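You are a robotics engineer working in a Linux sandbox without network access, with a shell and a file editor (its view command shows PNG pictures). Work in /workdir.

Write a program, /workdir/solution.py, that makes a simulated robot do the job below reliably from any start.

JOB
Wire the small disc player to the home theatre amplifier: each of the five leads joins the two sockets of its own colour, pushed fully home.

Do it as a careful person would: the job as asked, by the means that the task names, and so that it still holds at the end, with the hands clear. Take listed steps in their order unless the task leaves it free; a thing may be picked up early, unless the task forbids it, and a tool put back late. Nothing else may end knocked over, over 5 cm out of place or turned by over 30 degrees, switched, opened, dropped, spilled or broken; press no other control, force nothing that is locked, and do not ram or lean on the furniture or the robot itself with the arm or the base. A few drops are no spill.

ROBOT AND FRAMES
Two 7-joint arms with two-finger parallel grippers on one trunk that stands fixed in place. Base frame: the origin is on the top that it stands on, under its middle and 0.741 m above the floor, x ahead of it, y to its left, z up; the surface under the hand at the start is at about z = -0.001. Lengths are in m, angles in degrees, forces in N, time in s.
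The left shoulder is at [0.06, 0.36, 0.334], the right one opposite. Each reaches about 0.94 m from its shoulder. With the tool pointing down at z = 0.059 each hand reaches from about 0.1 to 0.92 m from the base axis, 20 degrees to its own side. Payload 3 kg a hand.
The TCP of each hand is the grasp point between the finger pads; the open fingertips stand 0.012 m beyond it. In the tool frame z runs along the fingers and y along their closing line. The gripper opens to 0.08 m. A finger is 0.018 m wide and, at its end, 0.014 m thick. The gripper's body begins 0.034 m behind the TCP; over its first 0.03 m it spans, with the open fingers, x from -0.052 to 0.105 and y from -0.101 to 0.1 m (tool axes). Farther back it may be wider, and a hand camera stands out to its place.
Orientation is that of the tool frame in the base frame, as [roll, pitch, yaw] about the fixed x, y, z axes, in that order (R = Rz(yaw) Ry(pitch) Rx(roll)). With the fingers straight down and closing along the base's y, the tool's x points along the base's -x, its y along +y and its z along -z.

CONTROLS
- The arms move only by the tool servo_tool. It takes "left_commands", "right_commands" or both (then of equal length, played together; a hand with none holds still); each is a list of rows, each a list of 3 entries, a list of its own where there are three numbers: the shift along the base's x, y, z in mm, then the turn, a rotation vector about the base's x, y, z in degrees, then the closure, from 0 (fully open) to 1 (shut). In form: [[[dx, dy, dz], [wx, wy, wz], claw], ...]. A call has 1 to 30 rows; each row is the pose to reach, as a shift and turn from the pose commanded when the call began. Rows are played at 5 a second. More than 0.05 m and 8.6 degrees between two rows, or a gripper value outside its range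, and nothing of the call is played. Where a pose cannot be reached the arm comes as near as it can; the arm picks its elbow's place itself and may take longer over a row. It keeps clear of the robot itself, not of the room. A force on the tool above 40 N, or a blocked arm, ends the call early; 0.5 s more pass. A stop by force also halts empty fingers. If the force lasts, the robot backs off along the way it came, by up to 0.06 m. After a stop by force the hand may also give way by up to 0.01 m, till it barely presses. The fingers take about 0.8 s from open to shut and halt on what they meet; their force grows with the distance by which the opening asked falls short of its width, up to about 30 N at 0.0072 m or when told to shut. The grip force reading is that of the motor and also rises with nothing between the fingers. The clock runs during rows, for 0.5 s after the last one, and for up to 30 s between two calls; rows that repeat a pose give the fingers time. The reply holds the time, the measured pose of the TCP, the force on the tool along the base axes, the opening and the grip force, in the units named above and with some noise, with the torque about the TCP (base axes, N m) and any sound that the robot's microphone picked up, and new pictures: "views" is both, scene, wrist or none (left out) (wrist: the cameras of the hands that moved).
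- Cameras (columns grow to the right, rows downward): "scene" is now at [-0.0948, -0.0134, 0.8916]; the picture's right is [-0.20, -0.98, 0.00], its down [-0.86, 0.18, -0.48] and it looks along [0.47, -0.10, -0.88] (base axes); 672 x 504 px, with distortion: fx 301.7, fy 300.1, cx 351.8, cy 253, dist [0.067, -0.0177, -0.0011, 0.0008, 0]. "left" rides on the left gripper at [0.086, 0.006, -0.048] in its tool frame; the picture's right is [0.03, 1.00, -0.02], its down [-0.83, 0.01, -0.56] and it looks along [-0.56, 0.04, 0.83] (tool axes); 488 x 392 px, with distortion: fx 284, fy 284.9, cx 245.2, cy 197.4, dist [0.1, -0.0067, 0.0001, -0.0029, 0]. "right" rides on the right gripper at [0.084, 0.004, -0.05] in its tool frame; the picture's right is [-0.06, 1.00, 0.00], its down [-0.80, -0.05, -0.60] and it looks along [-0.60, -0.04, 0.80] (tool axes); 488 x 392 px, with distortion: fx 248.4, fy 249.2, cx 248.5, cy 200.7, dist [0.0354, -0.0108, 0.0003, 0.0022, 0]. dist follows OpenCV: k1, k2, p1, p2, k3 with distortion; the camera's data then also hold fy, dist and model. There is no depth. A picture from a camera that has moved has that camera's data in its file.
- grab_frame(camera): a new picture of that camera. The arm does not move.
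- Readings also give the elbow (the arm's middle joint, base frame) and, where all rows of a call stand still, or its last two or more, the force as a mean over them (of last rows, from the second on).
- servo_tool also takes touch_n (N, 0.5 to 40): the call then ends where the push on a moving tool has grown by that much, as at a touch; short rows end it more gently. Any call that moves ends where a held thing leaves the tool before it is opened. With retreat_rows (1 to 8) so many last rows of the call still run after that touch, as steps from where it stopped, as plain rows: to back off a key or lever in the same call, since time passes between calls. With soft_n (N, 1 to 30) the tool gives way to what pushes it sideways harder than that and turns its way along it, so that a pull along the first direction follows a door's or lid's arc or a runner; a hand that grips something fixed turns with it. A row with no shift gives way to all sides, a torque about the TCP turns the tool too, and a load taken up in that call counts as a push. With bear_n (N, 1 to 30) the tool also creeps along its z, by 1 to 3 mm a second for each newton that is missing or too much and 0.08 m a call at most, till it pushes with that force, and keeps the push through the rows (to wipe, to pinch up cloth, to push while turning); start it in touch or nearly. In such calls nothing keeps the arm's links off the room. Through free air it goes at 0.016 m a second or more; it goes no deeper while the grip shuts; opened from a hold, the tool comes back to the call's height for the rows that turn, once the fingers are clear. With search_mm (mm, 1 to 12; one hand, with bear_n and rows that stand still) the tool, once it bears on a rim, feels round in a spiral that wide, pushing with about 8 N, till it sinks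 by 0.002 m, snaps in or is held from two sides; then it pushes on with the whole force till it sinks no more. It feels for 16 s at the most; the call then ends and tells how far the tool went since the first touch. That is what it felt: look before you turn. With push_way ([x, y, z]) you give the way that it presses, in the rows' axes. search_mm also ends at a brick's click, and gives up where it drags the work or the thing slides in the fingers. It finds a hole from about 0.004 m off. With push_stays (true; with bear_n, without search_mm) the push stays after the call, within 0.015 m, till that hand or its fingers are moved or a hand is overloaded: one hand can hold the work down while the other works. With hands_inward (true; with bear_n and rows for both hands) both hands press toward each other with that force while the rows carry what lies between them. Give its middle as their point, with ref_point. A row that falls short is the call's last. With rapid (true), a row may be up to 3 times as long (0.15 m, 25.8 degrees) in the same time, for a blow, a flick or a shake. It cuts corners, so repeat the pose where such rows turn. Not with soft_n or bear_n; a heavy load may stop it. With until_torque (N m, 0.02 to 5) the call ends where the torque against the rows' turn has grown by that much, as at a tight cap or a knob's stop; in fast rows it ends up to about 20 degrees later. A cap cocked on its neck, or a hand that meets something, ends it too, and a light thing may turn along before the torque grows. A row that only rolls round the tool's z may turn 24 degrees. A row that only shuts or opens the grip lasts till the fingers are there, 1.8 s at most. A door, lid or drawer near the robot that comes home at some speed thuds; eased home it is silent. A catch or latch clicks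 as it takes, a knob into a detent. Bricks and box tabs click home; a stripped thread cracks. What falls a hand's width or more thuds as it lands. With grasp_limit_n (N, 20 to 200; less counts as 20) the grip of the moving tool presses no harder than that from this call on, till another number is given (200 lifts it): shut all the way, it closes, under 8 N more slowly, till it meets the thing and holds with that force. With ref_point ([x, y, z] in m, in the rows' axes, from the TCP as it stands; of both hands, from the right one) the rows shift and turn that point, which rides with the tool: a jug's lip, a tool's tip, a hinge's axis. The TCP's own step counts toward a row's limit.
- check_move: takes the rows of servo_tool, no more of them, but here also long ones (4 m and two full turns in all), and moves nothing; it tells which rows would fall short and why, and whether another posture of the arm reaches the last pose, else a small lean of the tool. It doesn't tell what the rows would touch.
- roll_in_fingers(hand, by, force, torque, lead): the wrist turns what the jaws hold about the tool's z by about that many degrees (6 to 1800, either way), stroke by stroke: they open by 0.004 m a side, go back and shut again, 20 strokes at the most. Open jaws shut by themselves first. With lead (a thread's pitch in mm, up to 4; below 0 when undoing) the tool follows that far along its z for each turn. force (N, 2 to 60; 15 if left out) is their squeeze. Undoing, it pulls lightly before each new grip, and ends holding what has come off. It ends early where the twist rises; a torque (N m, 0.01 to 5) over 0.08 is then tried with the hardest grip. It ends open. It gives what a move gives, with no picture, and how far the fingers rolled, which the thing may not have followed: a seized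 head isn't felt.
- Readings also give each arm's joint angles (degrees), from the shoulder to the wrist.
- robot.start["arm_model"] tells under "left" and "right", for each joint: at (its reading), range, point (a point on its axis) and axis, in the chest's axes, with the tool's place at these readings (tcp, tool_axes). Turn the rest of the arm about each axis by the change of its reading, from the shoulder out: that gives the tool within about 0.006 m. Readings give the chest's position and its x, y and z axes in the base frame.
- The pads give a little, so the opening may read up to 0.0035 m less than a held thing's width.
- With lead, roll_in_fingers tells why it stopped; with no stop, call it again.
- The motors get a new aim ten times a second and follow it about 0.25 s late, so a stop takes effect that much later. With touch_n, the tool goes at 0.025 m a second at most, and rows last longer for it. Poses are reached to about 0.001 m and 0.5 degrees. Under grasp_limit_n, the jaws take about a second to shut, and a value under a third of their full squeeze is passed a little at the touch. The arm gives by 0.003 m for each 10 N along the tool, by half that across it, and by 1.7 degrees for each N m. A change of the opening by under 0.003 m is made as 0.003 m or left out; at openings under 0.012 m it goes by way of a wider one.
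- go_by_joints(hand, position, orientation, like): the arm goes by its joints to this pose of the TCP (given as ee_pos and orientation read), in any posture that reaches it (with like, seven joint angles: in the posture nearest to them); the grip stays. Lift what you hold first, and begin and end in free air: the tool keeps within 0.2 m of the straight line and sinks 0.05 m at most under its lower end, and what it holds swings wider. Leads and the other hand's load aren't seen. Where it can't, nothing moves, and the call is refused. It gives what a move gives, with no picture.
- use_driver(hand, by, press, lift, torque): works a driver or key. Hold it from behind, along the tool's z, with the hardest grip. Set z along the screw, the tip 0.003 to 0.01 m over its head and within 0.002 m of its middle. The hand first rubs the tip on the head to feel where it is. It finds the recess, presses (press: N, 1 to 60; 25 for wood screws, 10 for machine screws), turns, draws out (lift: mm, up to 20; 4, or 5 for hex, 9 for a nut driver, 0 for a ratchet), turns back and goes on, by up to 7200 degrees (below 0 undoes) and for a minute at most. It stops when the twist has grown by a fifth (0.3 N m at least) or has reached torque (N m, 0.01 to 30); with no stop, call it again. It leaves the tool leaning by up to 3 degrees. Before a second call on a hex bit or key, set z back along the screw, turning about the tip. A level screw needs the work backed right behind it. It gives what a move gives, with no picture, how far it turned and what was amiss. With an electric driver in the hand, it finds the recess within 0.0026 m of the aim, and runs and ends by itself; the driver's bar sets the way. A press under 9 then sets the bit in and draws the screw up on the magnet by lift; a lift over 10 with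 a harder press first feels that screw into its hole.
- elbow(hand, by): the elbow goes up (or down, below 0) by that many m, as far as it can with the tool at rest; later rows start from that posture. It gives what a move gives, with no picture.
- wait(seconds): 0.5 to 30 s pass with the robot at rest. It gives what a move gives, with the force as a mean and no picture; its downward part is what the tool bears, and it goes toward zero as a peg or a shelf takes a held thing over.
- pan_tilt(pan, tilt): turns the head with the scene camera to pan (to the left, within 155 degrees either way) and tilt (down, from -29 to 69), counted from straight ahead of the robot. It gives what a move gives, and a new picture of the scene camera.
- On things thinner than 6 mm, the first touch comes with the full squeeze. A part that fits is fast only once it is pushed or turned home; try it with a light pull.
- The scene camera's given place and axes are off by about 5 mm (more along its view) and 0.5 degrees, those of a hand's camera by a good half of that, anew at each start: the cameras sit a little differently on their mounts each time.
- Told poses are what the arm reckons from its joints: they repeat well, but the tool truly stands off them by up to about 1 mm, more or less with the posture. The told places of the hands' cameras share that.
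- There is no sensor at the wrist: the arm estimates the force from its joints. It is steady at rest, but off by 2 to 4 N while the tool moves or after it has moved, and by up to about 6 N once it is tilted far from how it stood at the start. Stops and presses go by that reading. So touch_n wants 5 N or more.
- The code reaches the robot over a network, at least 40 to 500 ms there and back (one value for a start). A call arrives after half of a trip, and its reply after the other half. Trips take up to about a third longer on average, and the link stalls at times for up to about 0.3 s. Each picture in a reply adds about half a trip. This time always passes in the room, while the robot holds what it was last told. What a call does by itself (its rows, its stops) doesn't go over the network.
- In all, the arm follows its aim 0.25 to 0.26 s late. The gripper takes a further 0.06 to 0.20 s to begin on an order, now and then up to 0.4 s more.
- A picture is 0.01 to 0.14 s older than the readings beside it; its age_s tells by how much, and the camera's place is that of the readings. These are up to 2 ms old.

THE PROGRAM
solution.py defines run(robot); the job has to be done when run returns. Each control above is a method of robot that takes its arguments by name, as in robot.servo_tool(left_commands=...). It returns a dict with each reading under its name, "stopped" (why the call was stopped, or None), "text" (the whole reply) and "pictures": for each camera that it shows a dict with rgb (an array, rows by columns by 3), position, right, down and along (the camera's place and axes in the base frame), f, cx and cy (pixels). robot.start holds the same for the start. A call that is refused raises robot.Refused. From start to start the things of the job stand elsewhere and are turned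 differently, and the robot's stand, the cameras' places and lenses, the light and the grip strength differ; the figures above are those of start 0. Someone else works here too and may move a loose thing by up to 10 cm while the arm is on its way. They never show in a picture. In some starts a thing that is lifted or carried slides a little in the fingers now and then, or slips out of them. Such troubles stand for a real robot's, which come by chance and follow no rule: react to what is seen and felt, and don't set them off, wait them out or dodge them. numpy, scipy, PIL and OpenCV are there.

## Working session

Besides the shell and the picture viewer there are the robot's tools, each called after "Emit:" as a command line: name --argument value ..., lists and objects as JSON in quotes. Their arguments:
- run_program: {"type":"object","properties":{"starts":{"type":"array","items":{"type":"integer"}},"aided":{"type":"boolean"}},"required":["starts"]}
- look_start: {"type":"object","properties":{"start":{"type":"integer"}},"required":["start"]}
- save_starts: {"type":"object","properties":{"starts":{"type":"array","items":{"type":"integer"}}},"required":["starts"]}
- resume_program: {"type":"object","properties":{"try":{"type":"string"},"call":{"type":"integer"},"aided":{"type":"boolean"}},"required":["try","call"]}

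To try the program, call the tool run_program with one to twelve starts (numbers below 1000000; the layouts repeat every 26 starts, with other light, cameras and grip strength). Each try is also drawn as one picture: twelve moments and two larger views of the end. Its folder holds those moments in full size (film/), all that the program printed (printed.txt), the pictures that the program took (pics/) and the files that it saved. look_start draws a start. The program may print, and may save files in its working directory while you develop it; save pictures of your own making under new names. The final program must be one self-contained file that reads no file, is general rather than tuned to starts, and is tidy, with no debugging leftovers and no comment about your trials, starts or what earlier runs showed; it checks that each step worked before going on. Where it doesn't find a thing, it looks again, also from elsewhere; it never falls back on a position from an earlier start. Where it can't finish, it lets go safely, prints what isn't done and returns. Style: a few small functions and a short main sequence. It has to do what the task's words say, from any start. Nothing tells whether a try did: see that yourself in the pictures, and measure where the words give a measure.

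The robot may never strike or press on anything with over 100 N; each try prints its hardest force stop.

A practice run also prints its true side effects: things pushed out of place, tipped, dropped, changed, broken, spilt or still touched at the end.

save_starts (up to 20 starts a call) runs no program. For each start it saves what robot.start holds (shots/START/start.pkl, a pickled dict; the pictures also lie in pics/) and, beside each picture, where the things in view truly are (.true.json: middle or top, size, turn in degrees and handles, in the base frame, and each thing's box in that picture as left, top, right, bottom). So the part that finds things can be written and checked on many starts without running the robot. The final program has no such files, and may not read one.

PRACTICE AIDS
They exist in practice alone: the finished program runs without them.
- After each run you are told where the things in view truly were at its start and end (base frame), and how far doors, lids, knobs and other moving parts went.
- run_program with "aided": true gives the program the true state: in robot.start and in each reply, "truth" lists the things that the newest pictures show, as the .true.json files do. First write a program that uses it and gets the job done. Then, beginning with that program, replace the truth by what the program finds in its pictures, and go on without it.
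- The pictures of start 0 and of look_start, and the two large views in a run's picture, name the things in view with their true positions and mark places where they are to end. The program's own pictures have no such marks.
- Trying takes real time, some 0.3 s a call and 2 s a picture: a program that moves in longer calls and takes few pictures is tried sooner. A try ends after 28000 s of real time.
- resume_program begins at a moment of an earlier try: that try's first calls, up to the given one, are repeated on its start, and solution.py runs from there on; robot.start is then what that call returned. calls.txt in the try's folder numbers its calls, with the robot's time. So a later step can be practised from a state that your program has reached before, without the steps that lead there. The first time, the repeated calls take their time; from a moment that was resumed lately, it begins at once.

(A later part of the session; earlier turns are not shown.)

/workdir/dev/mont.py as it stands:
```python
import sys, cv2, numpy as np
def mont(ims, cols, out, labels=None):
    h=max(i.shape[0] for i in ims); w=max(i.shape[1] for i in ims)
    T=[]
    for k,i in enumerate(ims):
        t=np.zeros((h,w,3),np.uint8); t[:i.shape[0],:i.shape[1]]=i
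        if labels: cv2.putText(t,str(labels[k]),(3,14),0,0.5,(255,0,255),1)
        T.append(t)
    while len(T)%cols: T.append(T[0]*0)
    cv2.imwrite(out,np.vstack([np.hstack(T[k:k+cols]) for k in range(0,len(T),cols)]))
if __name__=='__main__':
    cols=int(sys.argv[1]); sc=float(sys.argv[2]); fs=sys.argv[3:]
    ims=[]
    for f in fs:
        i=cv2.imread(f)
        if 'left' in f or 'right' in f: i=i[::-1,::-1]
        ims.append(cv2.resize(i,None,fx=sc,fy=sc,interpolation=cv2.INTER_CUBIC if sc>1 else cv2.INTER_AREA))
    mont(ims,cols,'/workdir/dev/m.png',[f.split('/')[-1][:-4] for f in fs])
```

```bash
cd /workdir/dev && cat src/g_handle.py src/h_main.py; cat dbg2.py dbg.py; cat sc.sh
```

```text
# ---------------------------------------------------------------- handling a lead

def find_boot(view, middle, heading, poses):
    """Which pose (ahead, left, up, dip) off a place a plug seen from behind has; None if it does not show."""
    middles, reach = placed(poses[:, :3], middle, heading), 0.005 * length(middle - view.origin)
    axes = placed(along(-poses[:, 3])[:, [0, 2, 1]], np.zeros(3), heading)

    def fall(ahead, radius):
        rings = (placed((radius + out) * arc(15, 165, 9), middles + ahead * axes, heading) for out in (-reach, reach))
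        return contrast(*map(view.brightness, rings)).mean(axis=1)

    scores = (fall(BOOT_END, CABLE_RADIUS) - fall(-BODY_HALF, BOOT_RADIUS)) / 2
    find_boot.score = scores.max()
    return poses[np.argmax(scores)] if scores.max() > 0.42 else None


def seat_in_fingers(arm, colour):
    """The lean that makes the held plug level, and where its middle then lies from the grasp point."""
    usual = np.array([GRIP_BACK, 0, AXIS_HEIGHT - tip_drop(LEAN)])
    poses = lattice([0], np.linspace(-0.0015, 0.0015, 11), [0], np.arange(-14, 60, 0.5))
    poses[:, :3] += np.outer(np.sin(np.radians(poses[:, 3])), DIP_SHIFT)
    pose = find_boot(arm.look(past_fingers=False), placed(usual[None], arm.position, arm.heading)[0], arm.heading, poses)
    if pose is None or not -4 < pose[3] < 16:
        raise Setback(f"the {colour} plug sits askew in the fingers")
    pose = pose * (1, 0, 1, 1) * (pose[3] > 0)
    return LEAN + pose[3], Rotation.from_euler("y", -pose[3], degrees=True).apply(usual + pose[:3])


def aim_at_plug(bench, view, plug):
    """The spot and heading for the fingers, from a close view of the plug."""
    sightings = chart_of(bench, view, plug.middle, 0.06).plugs(plug.colour)
    seen = distinct([near for near in sightings if length(near.middle - plug.middle) < 0.016
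                     and abs((near.middle - plug.middle) @ leftward(plug.heading)) < 0.008], 1)
    if not seen:
        raise Setback(f"the {plug.colour} plug is not where it was seen")
    middle, heading = seen[0].middle, seen[0].heading
    pose = find_boot(view, middle, heading, lattice(np.linspace(-0.005, 0.003, 33), [-0.0007, 0, 0.0007], [0], [0]))
    return middle + ((-0.001 if pose is None else pose[0]) - GRIP_BACK) * along(heading), heading


def aim_at_cable(bench, view, plug, grip):
    """The spot and heading for the fingers, from a close view of the cable."""
    offsets = chart_of(bench, view, grip.spot, 0.06).cables()[plug.colour] - grip.spot
    aside = offsets[(np.abs(offsets @ along(grip.heading)) < 0.007) & (length(offsets) < 0.02)] @ leftward(grip.heading)
    if len(aside) < 2:
        raise Setback(f"the {plug.colour} cable is not where it was seen")
    print('   AIM', aside[np.abs(aside - min(aside, key=abs)) < 0.006].mean() * 1000)
    return grip.spot + aside[np.abs(aside - min(aside, key=abs)) < 0.006].mean() * leftward(grip.heading), grip.heading


def holds_colour(arm, colour):
    """Whether a cable of this colour, judged against the white of the fingers, comes out from between them."""
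    view, edge = arm.look(past_fingers=False), arm.gap / 2 + 0.0118
    cable, white = (view.colour(arm.position + arm.rotation.apply(points))
                    for points in (lattice([0.012, 0.013, 0.014], [-0.0007, 0, 0.0007], np.linspace(-0.008, 0.01, 7)),
                                   lattice([0.009], [-edge, edge], [0, 0.003, 0.006])))
    white = np.median(white, axis=0)
    cable = np.median(cable.reshape(9, -1, 3), axis=0) * white.mean() / (white + 1)
    return np.any((hue(cable) == COLOURS.index(colour)) & (cable.max(axis=-1) > 0.5 * white.mean() * (colour == "white")))


def laden_side(arm):
    """Which finger carries a cable on top of its pad: 1 for the left, -1 for the right, 0 for neither."""
    view, across = arm.look(past_fingers=False), arm.gap / 2 + np.linspace(0.001, 0.008, 8)
    ledges = lattice([0.003, 0.006, 0.009], [*across, *-across], [-0.0055])
    rgb = view.colour(arm.position + arm.rotation.apply(ledges)).reshape(3, 2, 8, 3)
    tint = np.maximum(np.median(tints(rgb), axis=0), 0) / (CABLE_TINT * (1, 1, 1, 1, 2))
    marks = np.sum(np.any(tint - np.nanpercentile(tint, 25, axis=(0, 1)) > 0.5, axis=-1), axis=1)
    return np.sign(marks[0] - marks[1]) * (marks.max() >= 2)


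def pick_up(bench, plug, grip):
    """Feel for the top on both sides of the plug or its cable, close the fingers and lift a little."""
    arm = bench.take_arm(grip.arm)
    arm.move(opening=grip.opening)
    arm.swing(bench.above(grip.spot, TRAVEL_HEIGHT), grip.heading, grip.lean)
    spot, heading = aim_at_cable(bench, arm.look(), plug, grip) if grip.slack else aim_at_plug(bench, arm.look(), plug)
    arm.reach(bench.above(spot, 0.09), heading, grip.lean, step=0.02)
    arm.reach(bench.above(spot, tip_drop(grip.lean) + 0.015), heading, grip.lean, touch_n=10)
    arm.press(-UP, 0.022, 6.0)
    felt = arm.position[2] - tip_drop(grip.lean)
    print('   TOUCH', (felt - bench.top) * 1000)
    if felt > bench.top + (0.0065 if grip.slack else 0.0028):
        raise Setback(f"something lies beside the {plug.colour} lead")
    arm.move(opening=0.0)
    print('   GAP', arm.gap * 1000)
    if not arm.holding or not (arm.gap < 0.0045 if grip.slack else 0.0085 < arm.gap < 0.0115):
        arm.move(opening=grip.opening)
        raise Setback(f"the {plug.colour} lead is not alone in the fingers")
    arm.reach(bench.above(spot, 0.04), heading, grip.lean, step=0.008)
    if grip.slack:
        if not holds_colour(arm, plug.colour):
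            arm.move(opening=grip.opening)
            raise Setback(f"the fingers took another cable than the {plug.colour} one")
    else:
        bench.top = felt


def lay_down(bench, plug, panel, grip):
    """Lower what is held while drawing back, so that a dangling plug comes to lie ahead of the fingers.

    A lead that pulls taut on the way is put back where it was taken.
    """
    arm, low = grip.arm, tip_drop(grip.lean) + 0.012
    spot, heading = free_place(bench, plug, panel, grip)
    print('   LAY', spot, heading)
    crest, heading = spot + 0.6 * min(grip.slack, MOST_SLACK) * along(heading), heading + grip.about
    way = [(bench.above(arm.position, CARRY_HEIGHT), arm.heading),
           (bench.above(crest, max(lift_allowed(bench, plug, grip, crest), CARRY_HEIGHT)), heading),
           (bench.above(spot, low), heading)]
    if any(arm.move(*pose, grip.lean, touch_n=8)["stopped"] for pose in way):
        print('   TAUT')
        spot, heading = grip.spot, grip.heading
        for height in (0.07, low):
            arm.move(bench.above(spot, height), heading, grip.lean, touch_n=15)
    arm.press(-UP, 0.012, 6.0)
    arm.move(arm.position + 0.001 * UP, opening=np.clip(0.025 + 0.4 * grip.slack, 0.045, SPREAD), hold=4)
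    if not grip.slack:
        flatten(bench, arm, spot - 0.035 * along(heading), heading)


def flatten(bench, arm, spot, heading):
    """Press the cable behind a plug that was laid down flat, with the shut fingers."""
    arm.move(bench.above(arm.position, 0.06), step=0.02)
    arm.move(bench.above(spot, 0.07), heading, 0.0, opening=0.001, hold=4)
    arm.press(-UP, 0.056, 6.0, step=0.002)


def shed_cable(bench, arm):
    """Rise a little with open fingers; a cable that rides up on one of them is wiped off sideways."""
    for _ in range(4):
        arm.move(bench.above(arm.position, 0.05), step=0.02)
        side = laden_side(arm)
        print('   LADEN', side)
        if not side:
            return
        arm.move(bench.above(arm.position, tip_drop(0.0) + 0.005), touch_n=8)
        arm.move(opening=SPREAD)
        aside = arm.position + 0.035 * side * leftward(arm.heading)
        if hand_room(bench, aside, arm.heading, 0.0) > 0.005:
            arm.move(aside, touch_n=8)


def let_go(bench, arm):
    """Open the fingers a little, rise clear of the cables, then open them wide."""
    if arm.opening == 0:
        arm.move(opening=max(arm.gap + 0.008, 0.013))
    if arm.opening < WIDE_OPEN:
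        arm.move(bench.above(arm.position - 0.012 * along(arm.heading), TRAVEL_HEIGHT), step=0.02)
        arm.move(opening=WIDE_OPEN)


def refind_panel(panel, view):
    """Follow a box that has shifted. Tells whether it is still about where it was."""
    before = panel.middle
    if not (fit_panel(panel, [view], 0.024) or fit_panel(panel, [view], 0.11)):
        raise Setback("a row of sockets does not show where it should")
    return length(panel.middle - before) < 0.012


def heard_snap(replies):
    return any("snap" in (reply.get("heard") or "") for reply in replies)


def push(arm, panel, distance, force):
    """Push toward the box in short steps, yielding to side loads, which would wedge the pin, and rock the plug.

    Tells whether it was heard to snap in, and whether it bore the whole push.
    """
    way, start, rocks, replies = along(panel.heading), arm.position, list(1.4 * PROBES), []
    while rocks and len(replies) < 24 and not heard_snap(replies[:-1]) and (arm.position - start) @ way < distance:
        missing, side_load = force + arm.force @ way, arm.force - (arm.force @ way) * way
        left, up = rocks.pop(0) if missing < 6 and not heard_snap(replies) else (0.0, 0.0)
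        goal = np.array([*arm.position[:2], start[2] + up]) + left * leftward(panel.heading)
        replies.append(arm.move(goal + GIVE * (side_load + min(1.3 * missing, 13.0) * way), hold=2))
    return heard_snap([*replies, arm.move(arm.position + GIVE * arm.force)]), not rocks


def insert(bench, arm, panel, colour):
    """Guide the held plug's pin into its socket, probing around it if need be. Tells whether it snapped in."""
    def place(short, left=0.0, up=0.0):
        socket = bench.above(panel.socket(colour), HEIGHT_PER_PITCH * panel.pitch)
        return placed((-BODY_HALF - short, left, up) - hold[None], socket, panel.heading)[0]

    def depth():
        print('   SHORT', (place(0) - arm.position) @ along(panel.heading) * 1000, snapped)
        on_rim = PIN_END - BODY_HALF + (PIN_END - BOOT_END) * panel.oversize
        return (arm.position - place(on_rim)) @ along(panel.heading)

    arm.reach(bench.above(arm.position, CARRY_HEIGHT), arm.heading, LEAN, step=0.012)
    for left, up in PROBES:
        for _ in range(2):
            before = bench.above(panel.socket(colour) - 0.0835 * along(panel.heading), CARRY_HEIGHT - 0.005)
            arm.reach(before, panel.heading, LEAN, step=0.02)
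            if refind_panel(panel, arm.look()):
                break
        lean, hold = seat_in_fingers(arm, colour)
        for short in (0.03, 0.025, 0.021, 0.018):
            arm.reach(place(short, left, up), panel.heading, lean, step=0.02)
        snapped = heard_snap(arm.press(along(panel.heading), 0.03, 9.0))
        if not snapped and ENTERED / 2 < depth() < 1.5 * ENTERED:
            snapped, _ = push(arm, panel, ENTERED, 10.0)
        if depth() > ENTERED:
            fit_panel(panel, [arm.look()], 0.016, shift_only=True)
        if snapped or depth() > ENTERED:
            return snapped or push(arm, panel, 0.014, 22.0)[0]
        arm.reach(place(0.03, left, up), panel.heading, lean, step=0.005)
    raise Setback(f"the {colour} plug does not find its socket")


def protrusion(view, panel, colour):
    """How far the plug in a socket stands out from home; None if there is no plug."""
    shift = find_boot(view, panel.socket(colour) - BODY_HALF * along(panel.heading), panel.heading,
                      lattice(np.linspace(-0.012, 0.003, 61), np.linspace(-0.004, 0.004, 17), [0], [0]))
    return None if shift is None else -shift[0] - (BODY_HALF - BOOT_END) * panel.oversize


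def face_panel(bench, arm, panel, place):
    arm.reach(bench.above(place - 0.06 * along(panel.heading), TRAVEL_HEIGHT), panel.heading, 0.0)
    view = arm.look()
    refind_panel(panel, view)
    return view


def push_from_behind(bench, arm, panel, colour, out, snapped):
    """Take a plug by its boot, so that the fingers bear on its body, and push harder till it has snapped in."""
    behind = panel.socket(colour) - (np.clip(out, 0, 0.005) + 0.0405) * along(panel.heading)
    arm.reach(bench.above(behind, 0.08), panel.heading, LEAN + 2, opening=0.018, hold=2)
    arm.reach(bench.above(behind, HEIGHT_PER_PITCH * panel.pitch + 0.003), panel.heading, LEAN + 2, touch_n=10)
    arm.move(opening=0.0)
    if not arm.holding:
        panel.filled.discard(colour)
        raise Setback(f"the fingers feel no plug in the {colour} socket")
    heard, pressed = push(arm, panel, 0.008, 24.0) if snapped else push(arm, panel, 0.02, 31.0)
    print('   BOOT', 's' * heard + 'p' * pressed, arm.gap * 1000)
    return snapped or heard, (snapped or heard or pressed) and arm.holding


def push_home(bench, arm, panel, colour, snapped):
    """Push a plug till it is seen to sit flush after a snap or the full push, following the box if that gives way."""
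    pressed = False
    panel.home.discard(colour)
    for _ in range(8):
        panel.filled.add(colour)
        out = protrusion(face_panel(bench, arm, panel, (panel.middle + panel.socket(colour)) / 2), panel, colour)
        if out is None:
            panel.filled.discard(colour)
            raise Setback(f"the {colour} plug is not in its socket")
        if (snapped or pressed) and out < (FLUSH if snapped and pressed else FLUSH / 2):
            return panel.home.add(colour)
        try:
            snapped, pressed = push_from_behind(bench, arm, panel, colour, out, snapped)
        finally:
            let_go(bench, arm)
    raise Setback(f"the {colour} plug does not go home")


def deal_with(bench, plug, panel, grip):
    """Plug one end in or, where it cannot be taken well enough for that, lay it somewhere better."""
    bench.tried[plug.colour].append(grip.spot)
    try:
        pick_up(bench, plug, grip)
        if not (grip.slack or grip.halfway):
            snapped = insert(bench, grip.arm, panel, plug.colour)
            let_go(bench, grip.arm)
            push_home(bench, grip.arm, panel, plug.colour, snapped)
            bench.tried[plug.colour].clear()
    finally:
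        if grip.arm.holding:
            lay_down(bench, plug, panel, grip)
        if grip.slack and grip.arm.position[2] < bench.top + 0.05:
            shed_cable(bench, grip.arm)
        let_go(bench, grip.arm)


def inspect(bench):
    """Look at all plugs once more, and push those that stand out."""
    for panel in bench.panels:
        before = bench.above(panel.middle - 0.06 * along(panel.heading), TRAVEL_HEIGHT)
        raise_hands(bench)
        arm = bench.take_arm(min(bench.arms, key=lambda arm: arm.strain(before, panel.heading)))
        arm.swing(before, panel.heading, 0.0)
        view = face_panel(bench, arm, panel, panel.middle)
        for colour, out in [(colour, protrusion(view, panel, colour)) for colour in COLOURS]:
            if colour in panel.filled if out is None else out > FLUSH or colour not in panel.home:
                push_home(bench, arm, panel, colour, colour in panel.home)


# ---------------------------------------------------------------- the job

def wire(bench):
    """Take one step after another, each after a fresh look, till all plugs are seen to be home."""
    inspections = 0
    for _ in range(MOST_STEPS):
        try:
            survey(bench)
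            step = next_step(bench)
            if step:
                deal_with(bench, *step)
                continue
            inspections += 1
            inspect(bench)
            if not bench.undone():
                return
        except Setback as setback:
            print(f"Looking again: {setback}.")
        if inspections == 4:
            return


def run(robot):
    bench = Bench(robot)
    try:
        find_boxes(bench)
        raise_hands(bench)
        measure_boxes(bench)
        wire(bench)
        raise_hands(bench)
    except Setback as setback:
        print(f"Stopping: {setback}.")
    undone = bench.undone()
    print(f"Leads that are not done: {', '.join(undone)}." if undone else "All ten plugs are home.")

_fp=fit_panel
def fit_panel(panel,views,doubt,**k):
    ok=_fp(panel,views,doubt,**k)
    print('   FIT',panel.middle,'%.2f %.5f'%(panel.heading,panel.pitch),np.round(disc_scores(views[-1],panel,np.array([[*panel.middle,panel.heading,panel.pitch]]),0.0015)[0],2),doubt,ok)
    return ok
_fb=find_boot
def find_boot(view,middle,heading,shifts):
    r=_fb(view,middle,heading,shifts); inhand=shifts[:,3].any()
    print('   DIP' if inhand else '   OUT',None if r is None else r[3] if inhand else -r[0]*1000,'q%d'%(find_boot.score*100)); return r
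_in=inspect
def inspect(bench):
    print('  ==== inspect'); _in(bench)
_dw=deal_with
def deal_with(bench,plug,panel,grip):
    d=plug.middle-bench.point(0,0,0)
    print('  ====',plug.colour,'PA'[panel is bench.panels[1]],grip.arm.side,'at d%.3f s%.3f h%.0f q%.2f'%(-d@along(bench.heading),d@leftward(bench.heading),wrapped(plug.heading-bench.heading),plug.quality),'slack %.3f cost %.1f%s'%(grip.slack,grip.cost,'HALF'*bool(grip.halfway)))
    _LOG.append(('note',{},'note',dict(plugs=[vars(p) for p in bench.plugs],cables=bench.cables,grip={k:v for k,v in vars(grip).items() if k!='arm'},panels=[{**vars(p),'filled':set(p.filled)} for p in bench.panels],top=bench.top,tried={k:list(v) for k,v in bench.tried.items()})))
    return _dw(bench,plug,panel,grip)


# ======== development only
import pickle as _pk, zlib as _z, time as _t, traceback as _tb
np.set_printoptions(precision=4, suppress=True, linewidth=200)
_LOG=[]
class _Spy:
    def __init__(s, robot):
        s._r=robot; s.Refused=robot.Refused; s.start=robot.start; s._note('start',{},robot.start)
    def _note(s,name,kw,r):
        d=dict(r)
        d['pictures']={c:{**{k:v for k,v in p.items() if k!='rgb'},'crc':_z.crc32(np.ascontiguousarray(p['rgb']).tobytes())} for c,p in (r.get('pictures') or {}).items()}
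        st=[f.name for f in _tb.extract_stack()[:-2] if 'solution' in f.filename]
        _LOG.append((name,kw,d,st))
        h=kw.get('hand') or kw.get('camera') or ('left' if 'left_commands' in kw else 'right')
        if name!='grab_frame' and h+'_ee_pos' in r:
            print(f"#{len(_LOG)-1} {'/'.join(x for x in st if x not in('run','_run','move','wire','deal_with'))[-48:]} {name[:5]} {h[0]} t{r['t']} p{r[h+'_ee_pos']} o{r[h+'_orientation']} F{r[h+'_wrist_force']} g{r[h+'_finger_gap']} {r.get('heard') or ''} {(r.get('stopped') or '')[:150]}")
        else: print(f"#{len(_LOG)-1} {name} {h}")
    def __getattr__(s,name):
        f=getattr(s._r,name)
        def g(**kw):
            try: r=f(**kw)
            except s.Refused as e:
                _LOG.append((name,kw,str(e),[])); print('REFUSED',name,str(e)[:300]); raise
            s._note(name,kw,r); return r
        return g
_run=run
def run(robot):
    import sys
    out=sys.stdout; sys.stdout=open('log.txt','w',buffering=1)
    try: _run(_Spy(robot))
    finally:
        _pk.dump(_LOG,open('log.pkl','wb')); sys.stdout.close(); sys.stdout=out
        print(''.join(l for l in open('log.txt') if l[0] not in '# LR')[-600:])
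#!/bin/bash
# compact summary
./sm.sh "$@" | sed -E 's/ q[0-9.]+//g; s/ LADEN 0//g; s/ [aOS]-?[0-9.]+\+?//g; s/ T-?[01]\.[0-9]//; s/ G(9|10)\.[0-9]//; s/ G[12]\.[0-9]//; s/ D-?[0-3]\.[0-9]//g; s/ BOOT s? ?[0-9.]+/ B/g; s/ \| ?/ /; s/the (red|green|blue|white|yellow) //; s/is not where it was seen/notseen/; s/lead is not alone in the fingers/notalone/; s/the (left|right) hand did not get where it was sent/notsent/; s/something lies beside lead/beside/; s/the fingers took another cable than one/another/; s/ONone/O?/g' | paste -sd';' | sed 's/== 0/\n== 0/g'
```

```bash
cd /workdir/dev && ./sc.sh 034_start67 034_start94 034_start104 034_start39 034_start45 034_start86 034_start51; cat sm.sh; cat ed.py
```

```text
== 034_start67;;0 yel A r d9 s0 h-19 c0.8 ;1 yel P r d7 s5 h22 c0.6 BOOT p 5.9;2 whi P r d8 s16 h8 c0.5 ;3 whi A r d7 s10 h-3 c0.6 ;4 red P l d6 s-5 h-12 TUG7 c3.1HALF LAY;5 red P l d3 s-17 h-23 TUG14 c4.1 LAY;6 red P r d26 s14 h-138 c1.0 DNone LAY !! plug sits askew in the fingers.;7 red A r d17 s24 h38 c0.6 ;8 red P r d22 s16 h177 c0.7 ;9 gre A r d6 s25 h39 TUG13 c3.6HALF LAY;10 gre P r d8 s18 h52 TUG13 c4.8 LAY;11 gre P r d19 s27 h65 c0.5 ;12 gre A l d16 s3 h-90 TUG12 c3.2 G0.0 !! notalone.;13 gre A l d15 s3 h-90 TUG19 c5.1 LAY;14 gre A l d15 s0 h23 TUG12 c3.8 LAY;15 gre A l d17 s-10 h-17 TUG11 c4.5 LAY;16 gre A l d18 s-12 h-25 TUG4 c4.8 LAY;17 gre A l d21 s-16 h-64 TUG4 c5.3 LAY;18 blu P r d10 s-24 h30 c0.6HALF LAY;19 blu A r d3 s-26 h14 TUG4 c3.1 LAY;20 blu A r d10 s-26 h17 c0.6HALF LAY;21 blu A r d9 s-19 h29 c0.7 ;22 blu P r d13 s-18 h44 c0.8 ;23 gre A l d17 s-17 h-50 TUG4 c5.9 LAY;24 gre A l d24 s-12 h-63 TUG4 c6.1 REFUSED go_by_joints it found no way there; nothing moved LAY;25 gre A l d22 s-13 h-60 TUG4 c6.7 LAY;26 gre A l d22 s-11 h-54 TUG4 c7.1 LAY;27 gre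 A l d20 s2 h-126 TUG27 c10.6 G0.0 !! notalone.;28 gre A r d21 s3 h-74 c11.0 T10.4 !! beside.;29 gre A l d22 s2 h-112 TUG4 c8.2 !! another.;30 gre A l d21 s4 h-133 TUG4 c8.7 LAY;31 gre A l d21 s5 h-8 TUG4 c9.9 LAY;32 gre A l d21 s-14 h-71 TUG6 c10.3 LAY;33 gre A r d17 s-18 h-81 c0.9 G11.0 D16.5 LAY !! plug sits askew in the fingers.;34 gre A r d14 s-19 h-15 c1.0 DNone LAY !! plug sits askew in the fingers.;35 gre A r d14 s-19 h-9 c5.9 D4.5;==== inspect All ten plugs are home.;
== 034_start94;;0 yel P l d10 s-9 h8 TUG10 c3.1 LAY;1 yel A l d11 s-11 h-4 c0.7 ;2 yel P r d14 s-1 h80 c0.7 B B B;3 whi P r d12 s16 h17 c0.6 ;4 whi A l d14 s5 h-50 c0.7 ;5 red P l d-2 s-14 h0 TUG15 c3.7HALF LAY;6 red A l d12 s-10 h-25 c0.7 ;7 red P l d22 s3 h-42 TUG4 c3.9 !! cable notseen.;8 red P l d26 s7 h112 TUG15 c4.7 G0.0 !! notalone.;9 red P l d26 s7 h112 TUG17 c5.5 G0.0 !! notalone.;10 red P l d22 s3 h-41 c5.6 T10.9 !! beside.;11 red P r d26 s8 h121 TUG10 c5.5 G0.0 !! notalone.;12 red P l d22 s5 h-22 c5.6 T10.5 !! beside.;13 blu P l d12 s-22 h3 c0.8HALF LAY;14 blu A r d15 s-29 h-51 c0.9 D-5.5 LAY !! plug sits askew in the fingers.;15 blu A r d9 s-27 h-4 c0.8 ;16 blu P r d18 s-2 h68 c0.8 ;17 gre A r d16 s20 h-3 c0.6HALF LAY;18 gre P r d11 s26 h23 c0.5 ;19 gre A r d19 s-2 h-32 c0.7 D11.5;20 red P l d19 s6 h-20 c5.6 T10.9 !! beside.;21 red P r d22 s8 h114 TUG9 c6.8 G0.0 !! notalone.;22 red P r d22 s10 h111 TUG16 c8.4 LAY;23 red P l d17 s11 h-17 c5.6 T10.0 !! beside.;24 red P r d21 s14 h126 TUG9 c8.0 G0.0 !! notalone.;25 red P l d16 s11 h-24 TUG4 c9.5 !! cable notseen.;26 red P r d20 s14 h120 TUG16 c10.2 LAY;27 red P r d23 s10 h-4 c5.6 T3.9 !! beside.;28 red P r d26 s12 h111 TUG11 c10.5 LAY;29 red P r d21 s14 h-16 c5.7 T3.4 !! beside.;30 red P r d21 s14 h-18 c10.7 T3.5 !! beside.;31 red P r d24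 s17 h108 TUG9 c11.6 LAY LADEN -1;32 red P l d38 s-3 h126 TUG11 c12.9 T3.6 G0.0 !! notalone.;33 red P l d33 s-0 h4 c5.9 T8.3 !! beside.;34 red P l d33 s0 h5 c10.9 T2.8 D-7.0 LAY !! plug sits askew in the fingers.;35 red P l d13 s14 h-63 c5.7 ;==== inspect All ten plugs are home.;
== 034_start104;;0 yel A l d9 s-0 h-5 c0.6 ;1 yel P l d6 s6 h-13 c0.5 ;2 whi A r d7 s8 h39 TUG5 c2.6 T3.4 LAY LADEN -1 LADEN -1 LADEN -1;3 whi P r d13 s15 h56 c0.6 D4.5 D4.0 B;4 whi A r d13 s8 h114 TUG4 c2.4 LAY;5 whi A r d6 s3 h23 TUG7 c3.5 !! another.;6 whi A r d8 s4 h28 c0.6 T3.7 !! beside.;7 whi A r d8 s4 h27 TUG8 c4.7 G0.0 !! notalone.;8 whi A r d8 s4 h26 c5.6 T3.5 !! beside.;9 whi A l d8 s4 h27 TUG16 c6.5 LAY;10 red P l d4 s-7 h-7 TUG4 c2.7HALF LAY;11 red P r d12 s16 h49 c0.6 ;12 red A l d7 s-13 h-52 TUG11 c2.9 LAY;13 red A l d22 s-9 h-76 c0.6 ;14 blu P l d11 s-24 h9 c0.7HALF LAY;15 blu A l d5 s-26 h-1 c0.8 ;16 blu P l d18 s-11 h51 TUG4 c3.4 LAY;17 blu P r d27 s4 h90 c0.7 ;18 gre A l d4 s20 h61 TUG25 c6.0HALF LAY;19 gre A l d14 s10 h-107 TUG4 c9.0 T5.9 LAY;20 gre A l d21 s-13 h-82 c0.6 D4.5 B;21 gre P l d11 s7 h-63 c0.6 D19.5 LAY !! plug sits askew in the fingers.;22 gre P r d17 s15 h29 c0.6 ;23 whi A r d10 s6 h-2 TUG7 c6.0 LAY;24 whi A l d13 s-11 h-100 c5.6 T2.8 D10.0 B;==== inspect All ten plugs are home.;
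== 034_start39;;0 yel A r d4 s3 h40 TUG8 c3.0 LAY;1 yel P r d8 s5 h21 c0.5 ;2 yel A l d18 s-13 h-112 c0.7 ;3 whi P r d7 s17 h4 c0.6 ;4 whi A l d6 s8 h-31 TUG4 c2.8 LAY;5 whi A l d20 s4 h-88 c0.7 ;6 red P r d3 s-7 h15 TUG9 c3.2HALF LAY;7 red A l d5 s-16 h-48 TUG12 c3.9 LAY;8 red A l d20 s-26 h-86 c0.7 ;9 red P r d22 s3 h54 c0.7 ;10 blu P l d14 s-18 h-107 TUG6 c3.2HALF T3.6 G3.1 LAY;11 blu A l d22 s-14 h-108 c0.7 ;12 blu P l d13 s-17 h-112 TUG4 c2.3 LAY TAUT;13 blu P l d12 s-17 h-51 c0.6 O? D26.5 LAY !! plug sits askew in the fingers.;14 blu P r d17 s4 h29 c5.6 T2.8 D-7.5 LAY !! plug sits askew in the fingers.;15 blu P l d18 s-3 h-53 c5.7 T7.4 !! beside.;16 blu P l d22 s2 h161 TUG14 c5.4 !! cable notseen.;17 blu P l d18 s-2 h-55 c10.7 D-9.0 LAY !! plug sits askew in the fingers.;18 gre A r d12 s18 h56 c0.6HALF !! plug notseen.;19 gre A r d12 s18 h56 TUG12 c3.9HALF T-2.9 LAY;20 gre P r d21 s15 h71 TUG4 c3.6 T-3.0 LAY;21 gre P r d25 s18 h80 c0.6 T-2.9;22 gre A l d16 s-8 h-35 c0.7 LAY TAUT !! a row of sockets does not show where it should.;23 gre A l d15 s-9 h-37 TUG4 c3.0 LAY;24 gre A l d18 s-13 h-64 c0.7 LAY !! a row of sockets does not show where it should.;25 gre A l d21 s-14 h-78 c0.7 LAY !! a row of sockets does not show where it should.;26 gre A l d16 s-15 h-50 c0.7 LAY !! a row of sockets does not show where it should.;27 gre A l d20 s-10 h-59 c0.7 LAY TAUT !! a row of sockets does not show where it should.;28 gre A l d20 s-11 h-57 TUG4 c5.5 LAY;29 gre A l d20 s-7 h-64 c0.7 LAY TAUT !! notsent.;30 gre A l d20 s-8 h-64 c5.7 LAY TAUT !! a row of sockets does not show where it should.;31 gre A l d21 s-8 h-60 TUG4 c7.1 LAY;32 gre A l d20 s-6 h-64 c0.7 LAY TAUT !! a row of sockets does not show where it should.;33 gre A l d21 s-6 h-58 TUG4 c8.2 LAY;34 blu P l d15 s-0 h-92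 c10.7 T3.1 !! beside.;35 blu P l d15 s-0 h-92 c10.7 T3.3 !! beside.;36 blu P l d15 s-0 h-92 TUG4 c12.6 T7.2 !! beside.;37 blu P r d16 s5 h140 TUG10 c13.2 T4.1 G3.1 LAY;38 blu P r d20 s-6 h143 c0.6 !! notsent.;39 blu P r d20 s-6 h143 c5.6 O? !! notsent.;40 gre A l d26 s-10 h-79 c0.7 LAY TAUT !! a row of sockets does not show where it should.;41 gre A l d26 s-11 h-78 c5.7 LAY TAUT !! a row of sockets does not show where it should.;42 gre A l d27 s-11 h-79 TUG4 c9.6 LAY;43 gre A l d26 s-7 h-64 c5.7 LAY TAUT !! a row of sockets does not show where it should.;44 gre A l d26 s-8 h-66 TUG4 c10.7 LAY Leads that are not done: green, blue.;
== 034_start45;;0 yel A r d6 s2 h41 TUG4 c2.6 LAY;1 yel A l d8 s2 h30 c0.8 B;2 yel P r d5 s8 h50 TUG7 c2.8 LAY;3 yel P r d18 s12 h92 c0.6 B;4 whi A l d9 s-5 h-19 c0.6 ;5 whi P r d10 s8 h32 c0.7 ;6 red P l d10 s-11 h-3 TUG7 c3.1HALF LAY;7 red A l d11 s-16 h-40 TUG10 c3.7 LAY;8 red A l d23 s-10 h-91 c0.6 ;9 red P r d15 s12 h57 c0.7 ;10 gre A r d12 s13 h-7 TUG4 c2.9HALF LAY;11 gre P r d17 s21 h11 TUG4 c4.3 LAY LADEN -1;12 gre A r d16 s16 h20 c0.9 D-5.0 LAY !! plug sits askew in the fingers.;13 gre A l d20 s-12 h-27 c0.7 ;14 gre P r d16 s4 h70 TUG12 c3.8 LAY;15 gre P r d18 s7 h38 c0.7 ;16 blu P l d10 s-22 h-21 c0.6HALF LAY;17 blu A l d14 s-25 h-15 TUG4 c3.3 LAY;18 blu A l d10 s-25 h4 c0.7 ;19 blu P l d14 s-14 h32 c0.9 ;==== inspect All ten plugs are home.;
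== 034_start86;;0 yel P r d6 s2 h13 c0.6 ;1 yel A l d6 s-4 h-4 c0.7 ;2 whi P r d6 s12 h-29 TUG4 c3.0 LAY;3 whi P r d10 s19 h-0 c0.7 B;4 whi A r d10 s6 h-29 TUG4 c3.1 LAY;5 whi A r d12 s11 h-19 c0.8 ;6 red P l d13 s-15 h14 c0.9HALF LAY;7 red A l d8 s-20 h-26 c0.6 ;8 red P r d19 s6 h74 c0.7 ;9 gre A r d12 s27 h-19 TUG4 c3.0HALF LAY;10 gre P r d7 s24 h22 TUG4 c3.2 LAY;11 gre P r d11 s24 h-0 c0.7 ;12 gre A r d20 s5 h-47 TUG4 c3.5 LAY;13 gre A l d19 s-13 h-70 c0.7 ;14 blu P l d4 s-24 h-16 TUG8 c3.1HALF LAY;15 blu A l d6 s-27 h-16 c0.7 ;16 blu P l d15 s-17 h-4 c0.7 ;==== inspect All ten plugs are home.;
== 034_start51;;0 yel A l d5 s2 h0 c0.6 ;1 yel P r d5 s8 h21 TUG4 c2.6 LAY;2 yel P r d18 s6 h78 c0.7 B;3 red P r d13 s-5 h62 c0.7 ;4 red A l d2 s-5 h22 TUG7 c3.0 LAY;5 red A l d20 s-11 h-80 c0.6 ;6 blu P l d10 s-18 h-10 c0.6HALF LAY;7 blu A l d11 s-26 h-8 c0.6 ;8 blu P l d15 s-12 h26 TUG4 c3.0 LAY;9 blu P r d25 s3 h74 c0.7 ;10 whi P r d16 s18 h9 c0.7 ;11 whi A r d17 s11 h-16 TUG4 c3.0 LAY;12 whi A l d20 s10 h-54 c1.0 ;13 gre A r d13 s21 h-1 c0.8HALF LAY;14 gre P r d13 s27 h34 c0.7 ;15 gre A l d24 s-2 h-76 c0.7 ;==== inspect All ten plugs are home.
#!/bin/bash
# one line per cycle
for r in "$@"; do echo "== $r"; grep -vE '^#|FIT|Warning|tint =' /workdir/runs/$r/log.txt | python3 -c "
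import sys,re,os
skip=os.environ.get('SKIP','zzzz'); n=0
for l in sys.stdin:
    if re.search(skip,l): continue
    l=l.rstrip()
    if '====' in l:
        m=re.match(r'\s*==== (\w+) (\w) (\w)\w+ at d(\S+) s(\S+) h(\S+) q(\S+) slack (\S+) cost (\S+)',l)
        if m: c,p,a,d,s,h,q,sl,co=m.groups(); l='%d %s %s %s d%.0f s%.0f h%s q%.1f%s c%s'%(n,c[:3],p,a,float(d)*100,float(s)*100,h,float(q),' TUG%.0f'%(float(sl)*100) if float(sl) else '',co); n+=1
        print('\n'+l.strip(),end=' |')
    else:
        l=re.sub(r'-?\d+\.\d*(e-?\d+)?',lambda m:('%.1f'%float(m.group(0))) if 'LAY' not in l else '%.2f'%float(m.group(0)),l)
        if 'LAY' in l: l='LAY'
        for a,b in (('TOUCH ','T'),('AIM ','a'),('GAP ','G'),('DIP ','D'),('SHORT ','S'),(' False',''),(' True','+'),('OUT ','O'),('Looking again:','!!')): l=l.replace(a,b)
        print(' '+re.sub(r'\s+',' ',l).strip(),end='')
print()"; done
def sub(p,*pairs):
    p='/workdir/dev/'+p; s=open(p).read()
    for a,b in pairs:
        assert a in s,(p,a); s=s.replace(a,b)
    open(p,'w').write(s)
def between(p,a,b,new):
    p='/workdir/dev/'+p; s=open(p).read(); i=s.index(a); j=s.index(b,i) if b else len(s); open(p,'w').write(s[:i]+new+s[j:])
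```

```bash
cd /workdir/dev && cat pl.py && python3 pl.py 1.5 034_start94@7,8,12,20,26,33
```

```text
# pl.py run [slice] [mm/px]: surveys with the plan that followed
import sys,rl,cv2,numpy as np
from sol import *
from mont import mont
ims=[];lab=[]
cell=float(sys.argv[1])/1000
for arg in sys.argv[2:]:
    run,_,sl=arg.partition('@')
    L=rl.load(run); rob=rl.Fake(L); arms={h:Arm(rob,h) for h in('left','right')}; V=[];I=[];LB=[]
    notes=[(k,x[3]) for k,x in enumerate(L) if x[0]=='note']
    for k,(n,kw,r,st) in enumerate(L):
        if isinstance(r,str): continue
        if 'left_ee_pos' in r: last=r
        if n=='grab_frame' and 'survey' in st:
            h=kw['camera']; a=arms[h]; a.read(last); V.append(View(r['pictures'][h],a.rotation.apply(a.camera_offset)))
            if len(V)<2: continue
            if I and k-kprev<8: kprev=k; V=[]; continue
            kprev=k; N=next((x for j,x in notes if k<j<k+15),None); M=N or notes[-1][1]
            hd=np.mean([p['heading'] for p in M['panels']]); c=np.mean([p['middle'] for p in M['panels']],0); c[2]=M['top']+AXIS_HEIGHT
            A=np.arange(0.04,-0.32,-cell); B=np.arange(0.37,-0.37,-cell)
            g=placed(lattice(A,B,[0]),c,hd).reshape(len(A),len(B),3)
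            i=[np.nan_to_num(v.colour(g)) for v in V]; i[0][:,len(B)//2:]=i[1][:,len(B)//2:]; im=np.ascontiguousarray(i[0].astype(np.uint8)[:,:,::-1]); V=[]
            px=lambda P:np.round(np.stack([(0.37-(P-c)@leftward(hd))/cell,(0.04-(P-c)@along(hd))/cell],-1)).astype(np.int32)
            if N:
                gr=N['grip']; w=gr['opening']/2+0.012
                cv2.polylines(im,[px(placed(np.array([[-.008,-w,0],[.01,-w,0],[.01,w,0],[-.008,w,0]]),gr['spot'],gr['heading']))],True,(255,255,0),1)
                for p in N['plugs']: cv2.circle(im,tuple(map(int,px(p['middle']+0.026*along(p['heading'])))),2,(255,0,255),-1)
            I.append(im); LB.append(f'{run[9:]}:{k}')
    if sl:
        idx=list(range(len(I)))[slice(*[int(x) if x else None for x in sl.split(':')])] if ':' in sl else [int(x) for x in sl.split(',')]
        I=[I[j] for j in idx]; LB=[LB[j] for j in idx]
    ims+=I; lab+=LB
mont(ims,max(1,min(len(ims),1600//ims[0].shape[1])),'m.png',lab)
```

View /workdir/dev/m.png

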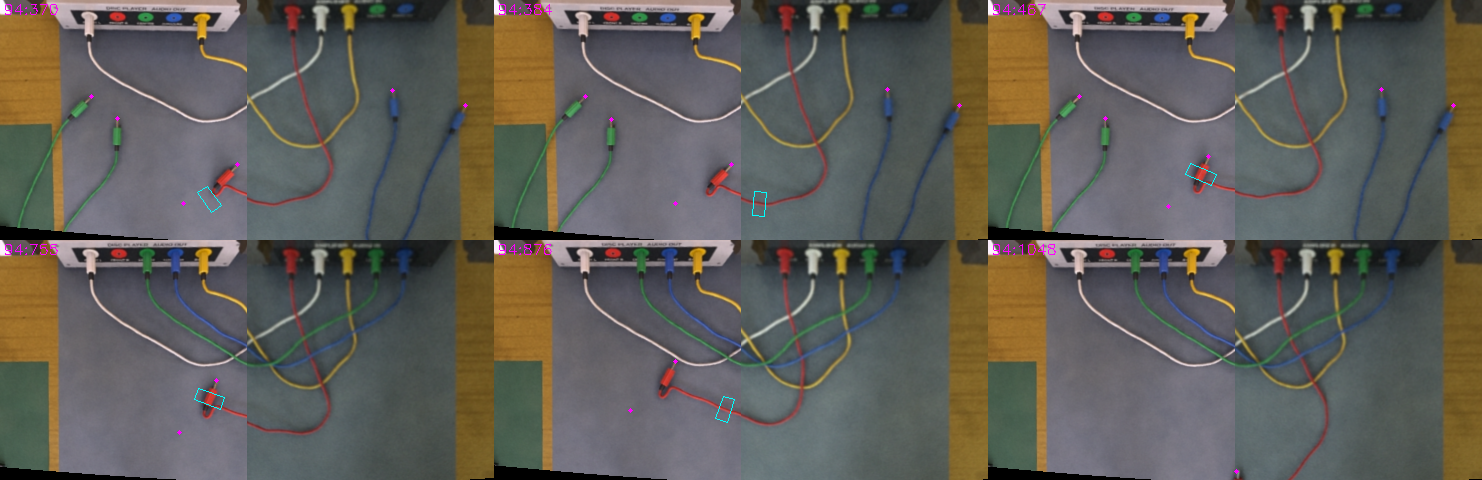

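```bash
cd /workdir/dev && grep -vE 'FIT' ../runs/034_start94/log.txt | awk '/^#384 /,/^#440 /' | cut -c1-190; cat pv.py
```

```text
#384 grab_frame right
  ==== red P left at d0.255 s0.074 h112 q0.00 slack 0.152 cost 4.7
#386 pick_up/take_arm/park/swing go_by r t515.2 p[0.5751, -0.2355, 0.5838] o[-179.9, 75.1, -166.4] F[-0.9, -5.2, 0.4] g0.0798  
#387 pick_up servo l t516.6 p[0.3774, 0.0953, 0.2533] o[-179.8, -25.1, -171.6] F[-0.6, 0.9, -0.8] g0.0123  
#388 pick_up/swing go_by l t522.8 p[0.2525, -0.1147, 0.1185] o[180.0, 0.0, -86.5] F[0.0, 1.6, 0.0] g0.0123  
#389 pick_up/look servo l t523.6 p[0.2525, -0.1147, 0.1185] o[180.0, 0.0, -86.4] F[0.0, 1.7, -0.2] g0.0123  
#390 grab_frame left
   AIM -9.395761086220906
#391 pick_up/reach servo l t524.6 p[0.2616, -0.1143, 0.0831] o[180.0, 0.0, -86.4] F[-1.0, 1.8, 0.9] g0.0123  
#392 pick_up/reach servo l t527.7 p[0.2617, -0.1148, 0.0201] o[180.0, 0.0, -86.4] F[-0.5, 1.3, 1.1] g0.0123  
#393 pick_up/press servo l t531.7 p[0.2611, -0.1145, 0.0054] o[180.0, 0.0, -86.4] F[-0.4, 1.4, 1.5] g0.0123  stopped in row 17 (left hand): the force on the tool changed by as much as was as
   TOUCH 0.020845775708967784
#394 pick_up servo l t532.7 p[0.2611, -0.1145, 0.0054] o[180.0, 0.0, -86.4] F[-0.1, 1.2, 1.4] g0.0  
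   GAP 0.0
#395 pick_up servo l t533.8 p[0.2611, -0.1145, 0.0054] o[180.0, 0.0, -86.4] F[-0.3, 1.2, 1.4] g0.0119  
#396 shed_cable servo l t534.8 p[0.2623, -0.1135, 0.0435] o[180.0, 0.0, -86.4] F[-0.8, 0.9, -0.3] g0.0119  
#397 shed_cable/laden_side/look servo l t535.5 p[0.2622, -0.1138, 0.0433] o[180.0, 0.0, -86.4] F[-0.8, 0.9, -0.2] g0.0119  
#398 grab_frame left
   LADEN 0
#399 let_go servo l t537.0 p[0.2623, -0.1259, 0.1183] o[180.0, 0.0, -86.4] F[0.3, 0.8, 0.1] g0.0119  
#400 let_go servo l t538.4 p[0.2624, -0.126, 0.1183] o[180.0, 0.0, -86.4] F[0.2, 0.8, 0.3] g0.0794  
Looking again: the red lead is not alone in the fingers.
#401 survey/raise_hands/swing go_by l t544.5 p[0.3775, 0.0954, 0.2531] o[-179.8, -24.9, -171.2] F[0.0, -0.3, 0.2] g0.0794  
#402 survey/raise_hands/swing go_by r t547.3 p[0.4261, -0.2211, 0.2534] o[179.9, -24.9, -171.5] F[1.6, 1.2, 0.0] g0.0798  
#403 survey/look servo l t548.1 p[0.3775, 0.0953, 0.253] o[-179.8, -24.9, -171.2] F[0.0, -0.3, 0.2] g0.0794  
#404 grab_frame left
#405 survey/look servo r t549.3 p[0.4261, -0.221, 0.2533] o[179.9, -24.9, -171.4] F[1.6, 1.5, 0.1] g0.0798  
#406 grab_frame right
  ==== red P left at d0.255 s0.073 h112 q0.00 slack 0.172 cost 5.5
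#408 pick_up/take_arm/park/swing go_by r t553.4 p[0.5753, -0.2361, 0.5835] o[-179.4, 75.1, -166.0] F[0.2, -4.4, 0.8] g0.0798  
#409 pick_up servo l t554.8 p[0.3774, 0.0953, 0.253] o[-179.8, -24.9, -171.3] F[0.0, -0.3, 0.1] g0.0119  
#410 pick_up/swing go_by l t560.5 p[0.2568, -0.1346, 0.1178] o[179.9, -0.1, -68.3] F[0.7, 1.8, 1.1] g0.0119  
#411 pick_up/look servo l t561.3 p[0.2567, -0.1346, 0.1178] o[179.9, -0.1, -68.3] F[0.7, 1.8, 1.2] g0.0119  
#412 grab_frame left
   AIM -3.6934028692853227
#413 pick_up/reach servo l t562.3 p[0.2608, -0.134, 0.0835] o[179.9, -0.1, -68.3] F[-1.2, 1.2, 1.4] g0.0119  
#414 pick_up/reach servo l t565.4 p[0.2611, -0.1328, 0.0205] o[-179.9, 0.4, -68.8] F[-0.2, 1.3, 1.4] g0.0119  
#415 pick_up/press servo l t569.5 p[0.2609, -0.1331, 0.0054] o[-179.9, 0.4, -68.8] F[0.2, 0.8, 1.2] g0.0119  stopped in row 18 (left hand): the force on the tool changed by as much as was as
   TOUCH 0.020845775708967784
#416 pick_up servo l t570.5 p[0.2609, -0.1331, 0.0054] o[-179.9, 0.4, -68.8] F[0.1, 0.7, 0.8] g0.0  
   GAP 0.0
#417 pick_up servo l t571.4 p[0.261, -0.1331, 0.0054] o[-179.9, 0.4, -68.8] F[0.4, 0.7, 0.9] g0.0119  
#418 shed_cable servo l t572.4 p[0.2607, -0.1336, 0.0432] o[-179.9, 0.3, -68.8] F[0.1, 1.5, 0.2] g0.0119  
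#419 shed_cable/laden_side/look servo l t573.1 p[0.2607, -0.1336, 0.0436] o[-179.9, 0.4, -68.8] F[0.1, 1.8, -0.2] g0.0119  
#420 grab_frame left
   LADEN 0
#421 let_go servo l t574.6 p[0.2647, -0.1445, 0.1183] o[-179.9, 0.4, -68.8] F[0.0, 1.4, -0.5] g0.0119  
#422 let_go servo l t576.0 p[0.265, -0.1446, 0.1184] o[-179.9, 0.4, -68.8] F[-0.3, 1.1, -0.2] g0.0801  
Looking again: the red lead is not alone in the fingers.
#423 survey/raise_hands/swing go_by l t581.7 p[0.3778, 0.0953, 0.2533] o[180.0, -25.1, -171.2] F[-0.1, 1.3, 0.1] g0.0801  
#424 survey/raise_hands/swing go_by r t584.5 p[0.4254, -0.2208, 0.2538] o[179.9, -24.9, -171.4] F[1.8, 1.6, 0.3] g0.0798  
#425 survey/look servo l t585.3 p[0.3777, 0.0951, 0.2538] o[-179.9, -25.0, -171.3] F[0.0, 0.7, 0.5] g0.0801  
#426 grab_frame left
#427 survey/look servo r t586.5 p[0.4255, -0.2208, 0.2536] o[179.9, -24.9, -171.3] F[1.6, 1.5, 0.2] g0.0798  
#428 grab_frame right
  ==== red P left at d0.225 s0.032 h-41 q1.19 slack 0.000 cost 5.6
#430 pick_up/take_arm/park/swing go_by r t590.6 p[0.575, -0.2362, 0.5835] o[179.4, 74.9, -167.1] F[-1.0, -5.5, 0.7] g0.0798  
#431 pick_up servo l t591.9 p[0.3776, 0.095, 0.2537] o[-179.9, -25.0, -171.3] F[0.0, 0.7, 0.6] g0.0178  
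#432 pick_up/swing go_by l t594.1 p[0.2793, -0.0463, 0.1188] o[179.9, 13.9, 147.7] F[0.9, 0.6, 0.9] g0.0178  
#433 pick_up/look servo l t594.8 p[0.2792, -0.0462, 0.1185] o[180.0, 13.8, 147.7] F[0.8, 0.6, 0.8] g0.0178  
#434 grab_frame left
   OUT 2.75 q97
#435 pick_up/reach servo l t595.9 p[0.2777, -0.0454, 0.0832] o[179.7, 14.2, 148.5] F[0.5, 1.6, 1.7] g0.0178  
#436 pick_up/reach servo l t598.9 p[0.2771, -0.045, 0.0223] o[-179.8, 14.3, 148.7] F[-0.2, 0.9, 2.5] g0.0178  
#437 pick_up/press servo l t601.0 p[0.2769, -0.0453, 0.0181] o[-179.8, 14.0, 148.6] F[-1.0, 1.5, 2.2] g0.0178  stopped in row 8 (left hand): the force on the tool changed by as much as was a
   TOUCH 10.900000000000002
#438 let_go servo l t602.8 p[0.266, -0.0388, 0.1183] o[-179.7, 14.1, 148.6] F[0.1, 1.0, 0.1] g0.0178  
#439 let_go servo l t604.1 p[0.2665, -0.0391, 0.1181] o[-179.7, 14.1, 148.6] F[-1.2, 0.7, -1.0] g0.0794  
Looking again: something lies beside the red lead.
#440 survey/raise_hands/swing go_by l t606.3 p[0.3774, 0.0956, 0.2534] o[-179.9, -24.9, -171.2] F[1.6, -0.2, -0.3] g0.0794  
import sys,rl,cv2,numpy as np
from mont import mont
# pv.py cols scale crop(x0,x1,y0,y1 or -) run:k,k,k ...
cols,sc,crop=int(sys.argv[1]),float(sys.argv[2]),sys.argv[3]
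ims=[];lab=[]
for a in sys.argv[4:]:
    run,ks=a.split(':'); L=rl.load(run)
    for k in ks.split(','):
        for c,p in L[int(k)][2]['pictures'].items():
            i=p['rgb'][:,:,::-1] if c=='scene' else p['rgb'][::-1,::-1,::-1]
            if crop!='-': x0,x1,y0,y1=map(int,crop.split(',')); i=i[y0:y1,x0:x1]
            ims.append(cv2.resize(np.ascontiguousarray(i),None,fx=sc,fy=sc,interpolation=cv2.INTER_CUBIC if sc>1 else cv2.INTER_AREA)); lab.append(k)
mont(ims,cols,'m.png',lab)
```

```bash
cd /workdir/dev && python3 pv.py 3 1.0 - 034_start94:390,398,412,420,434
```

```text
(no output)
```

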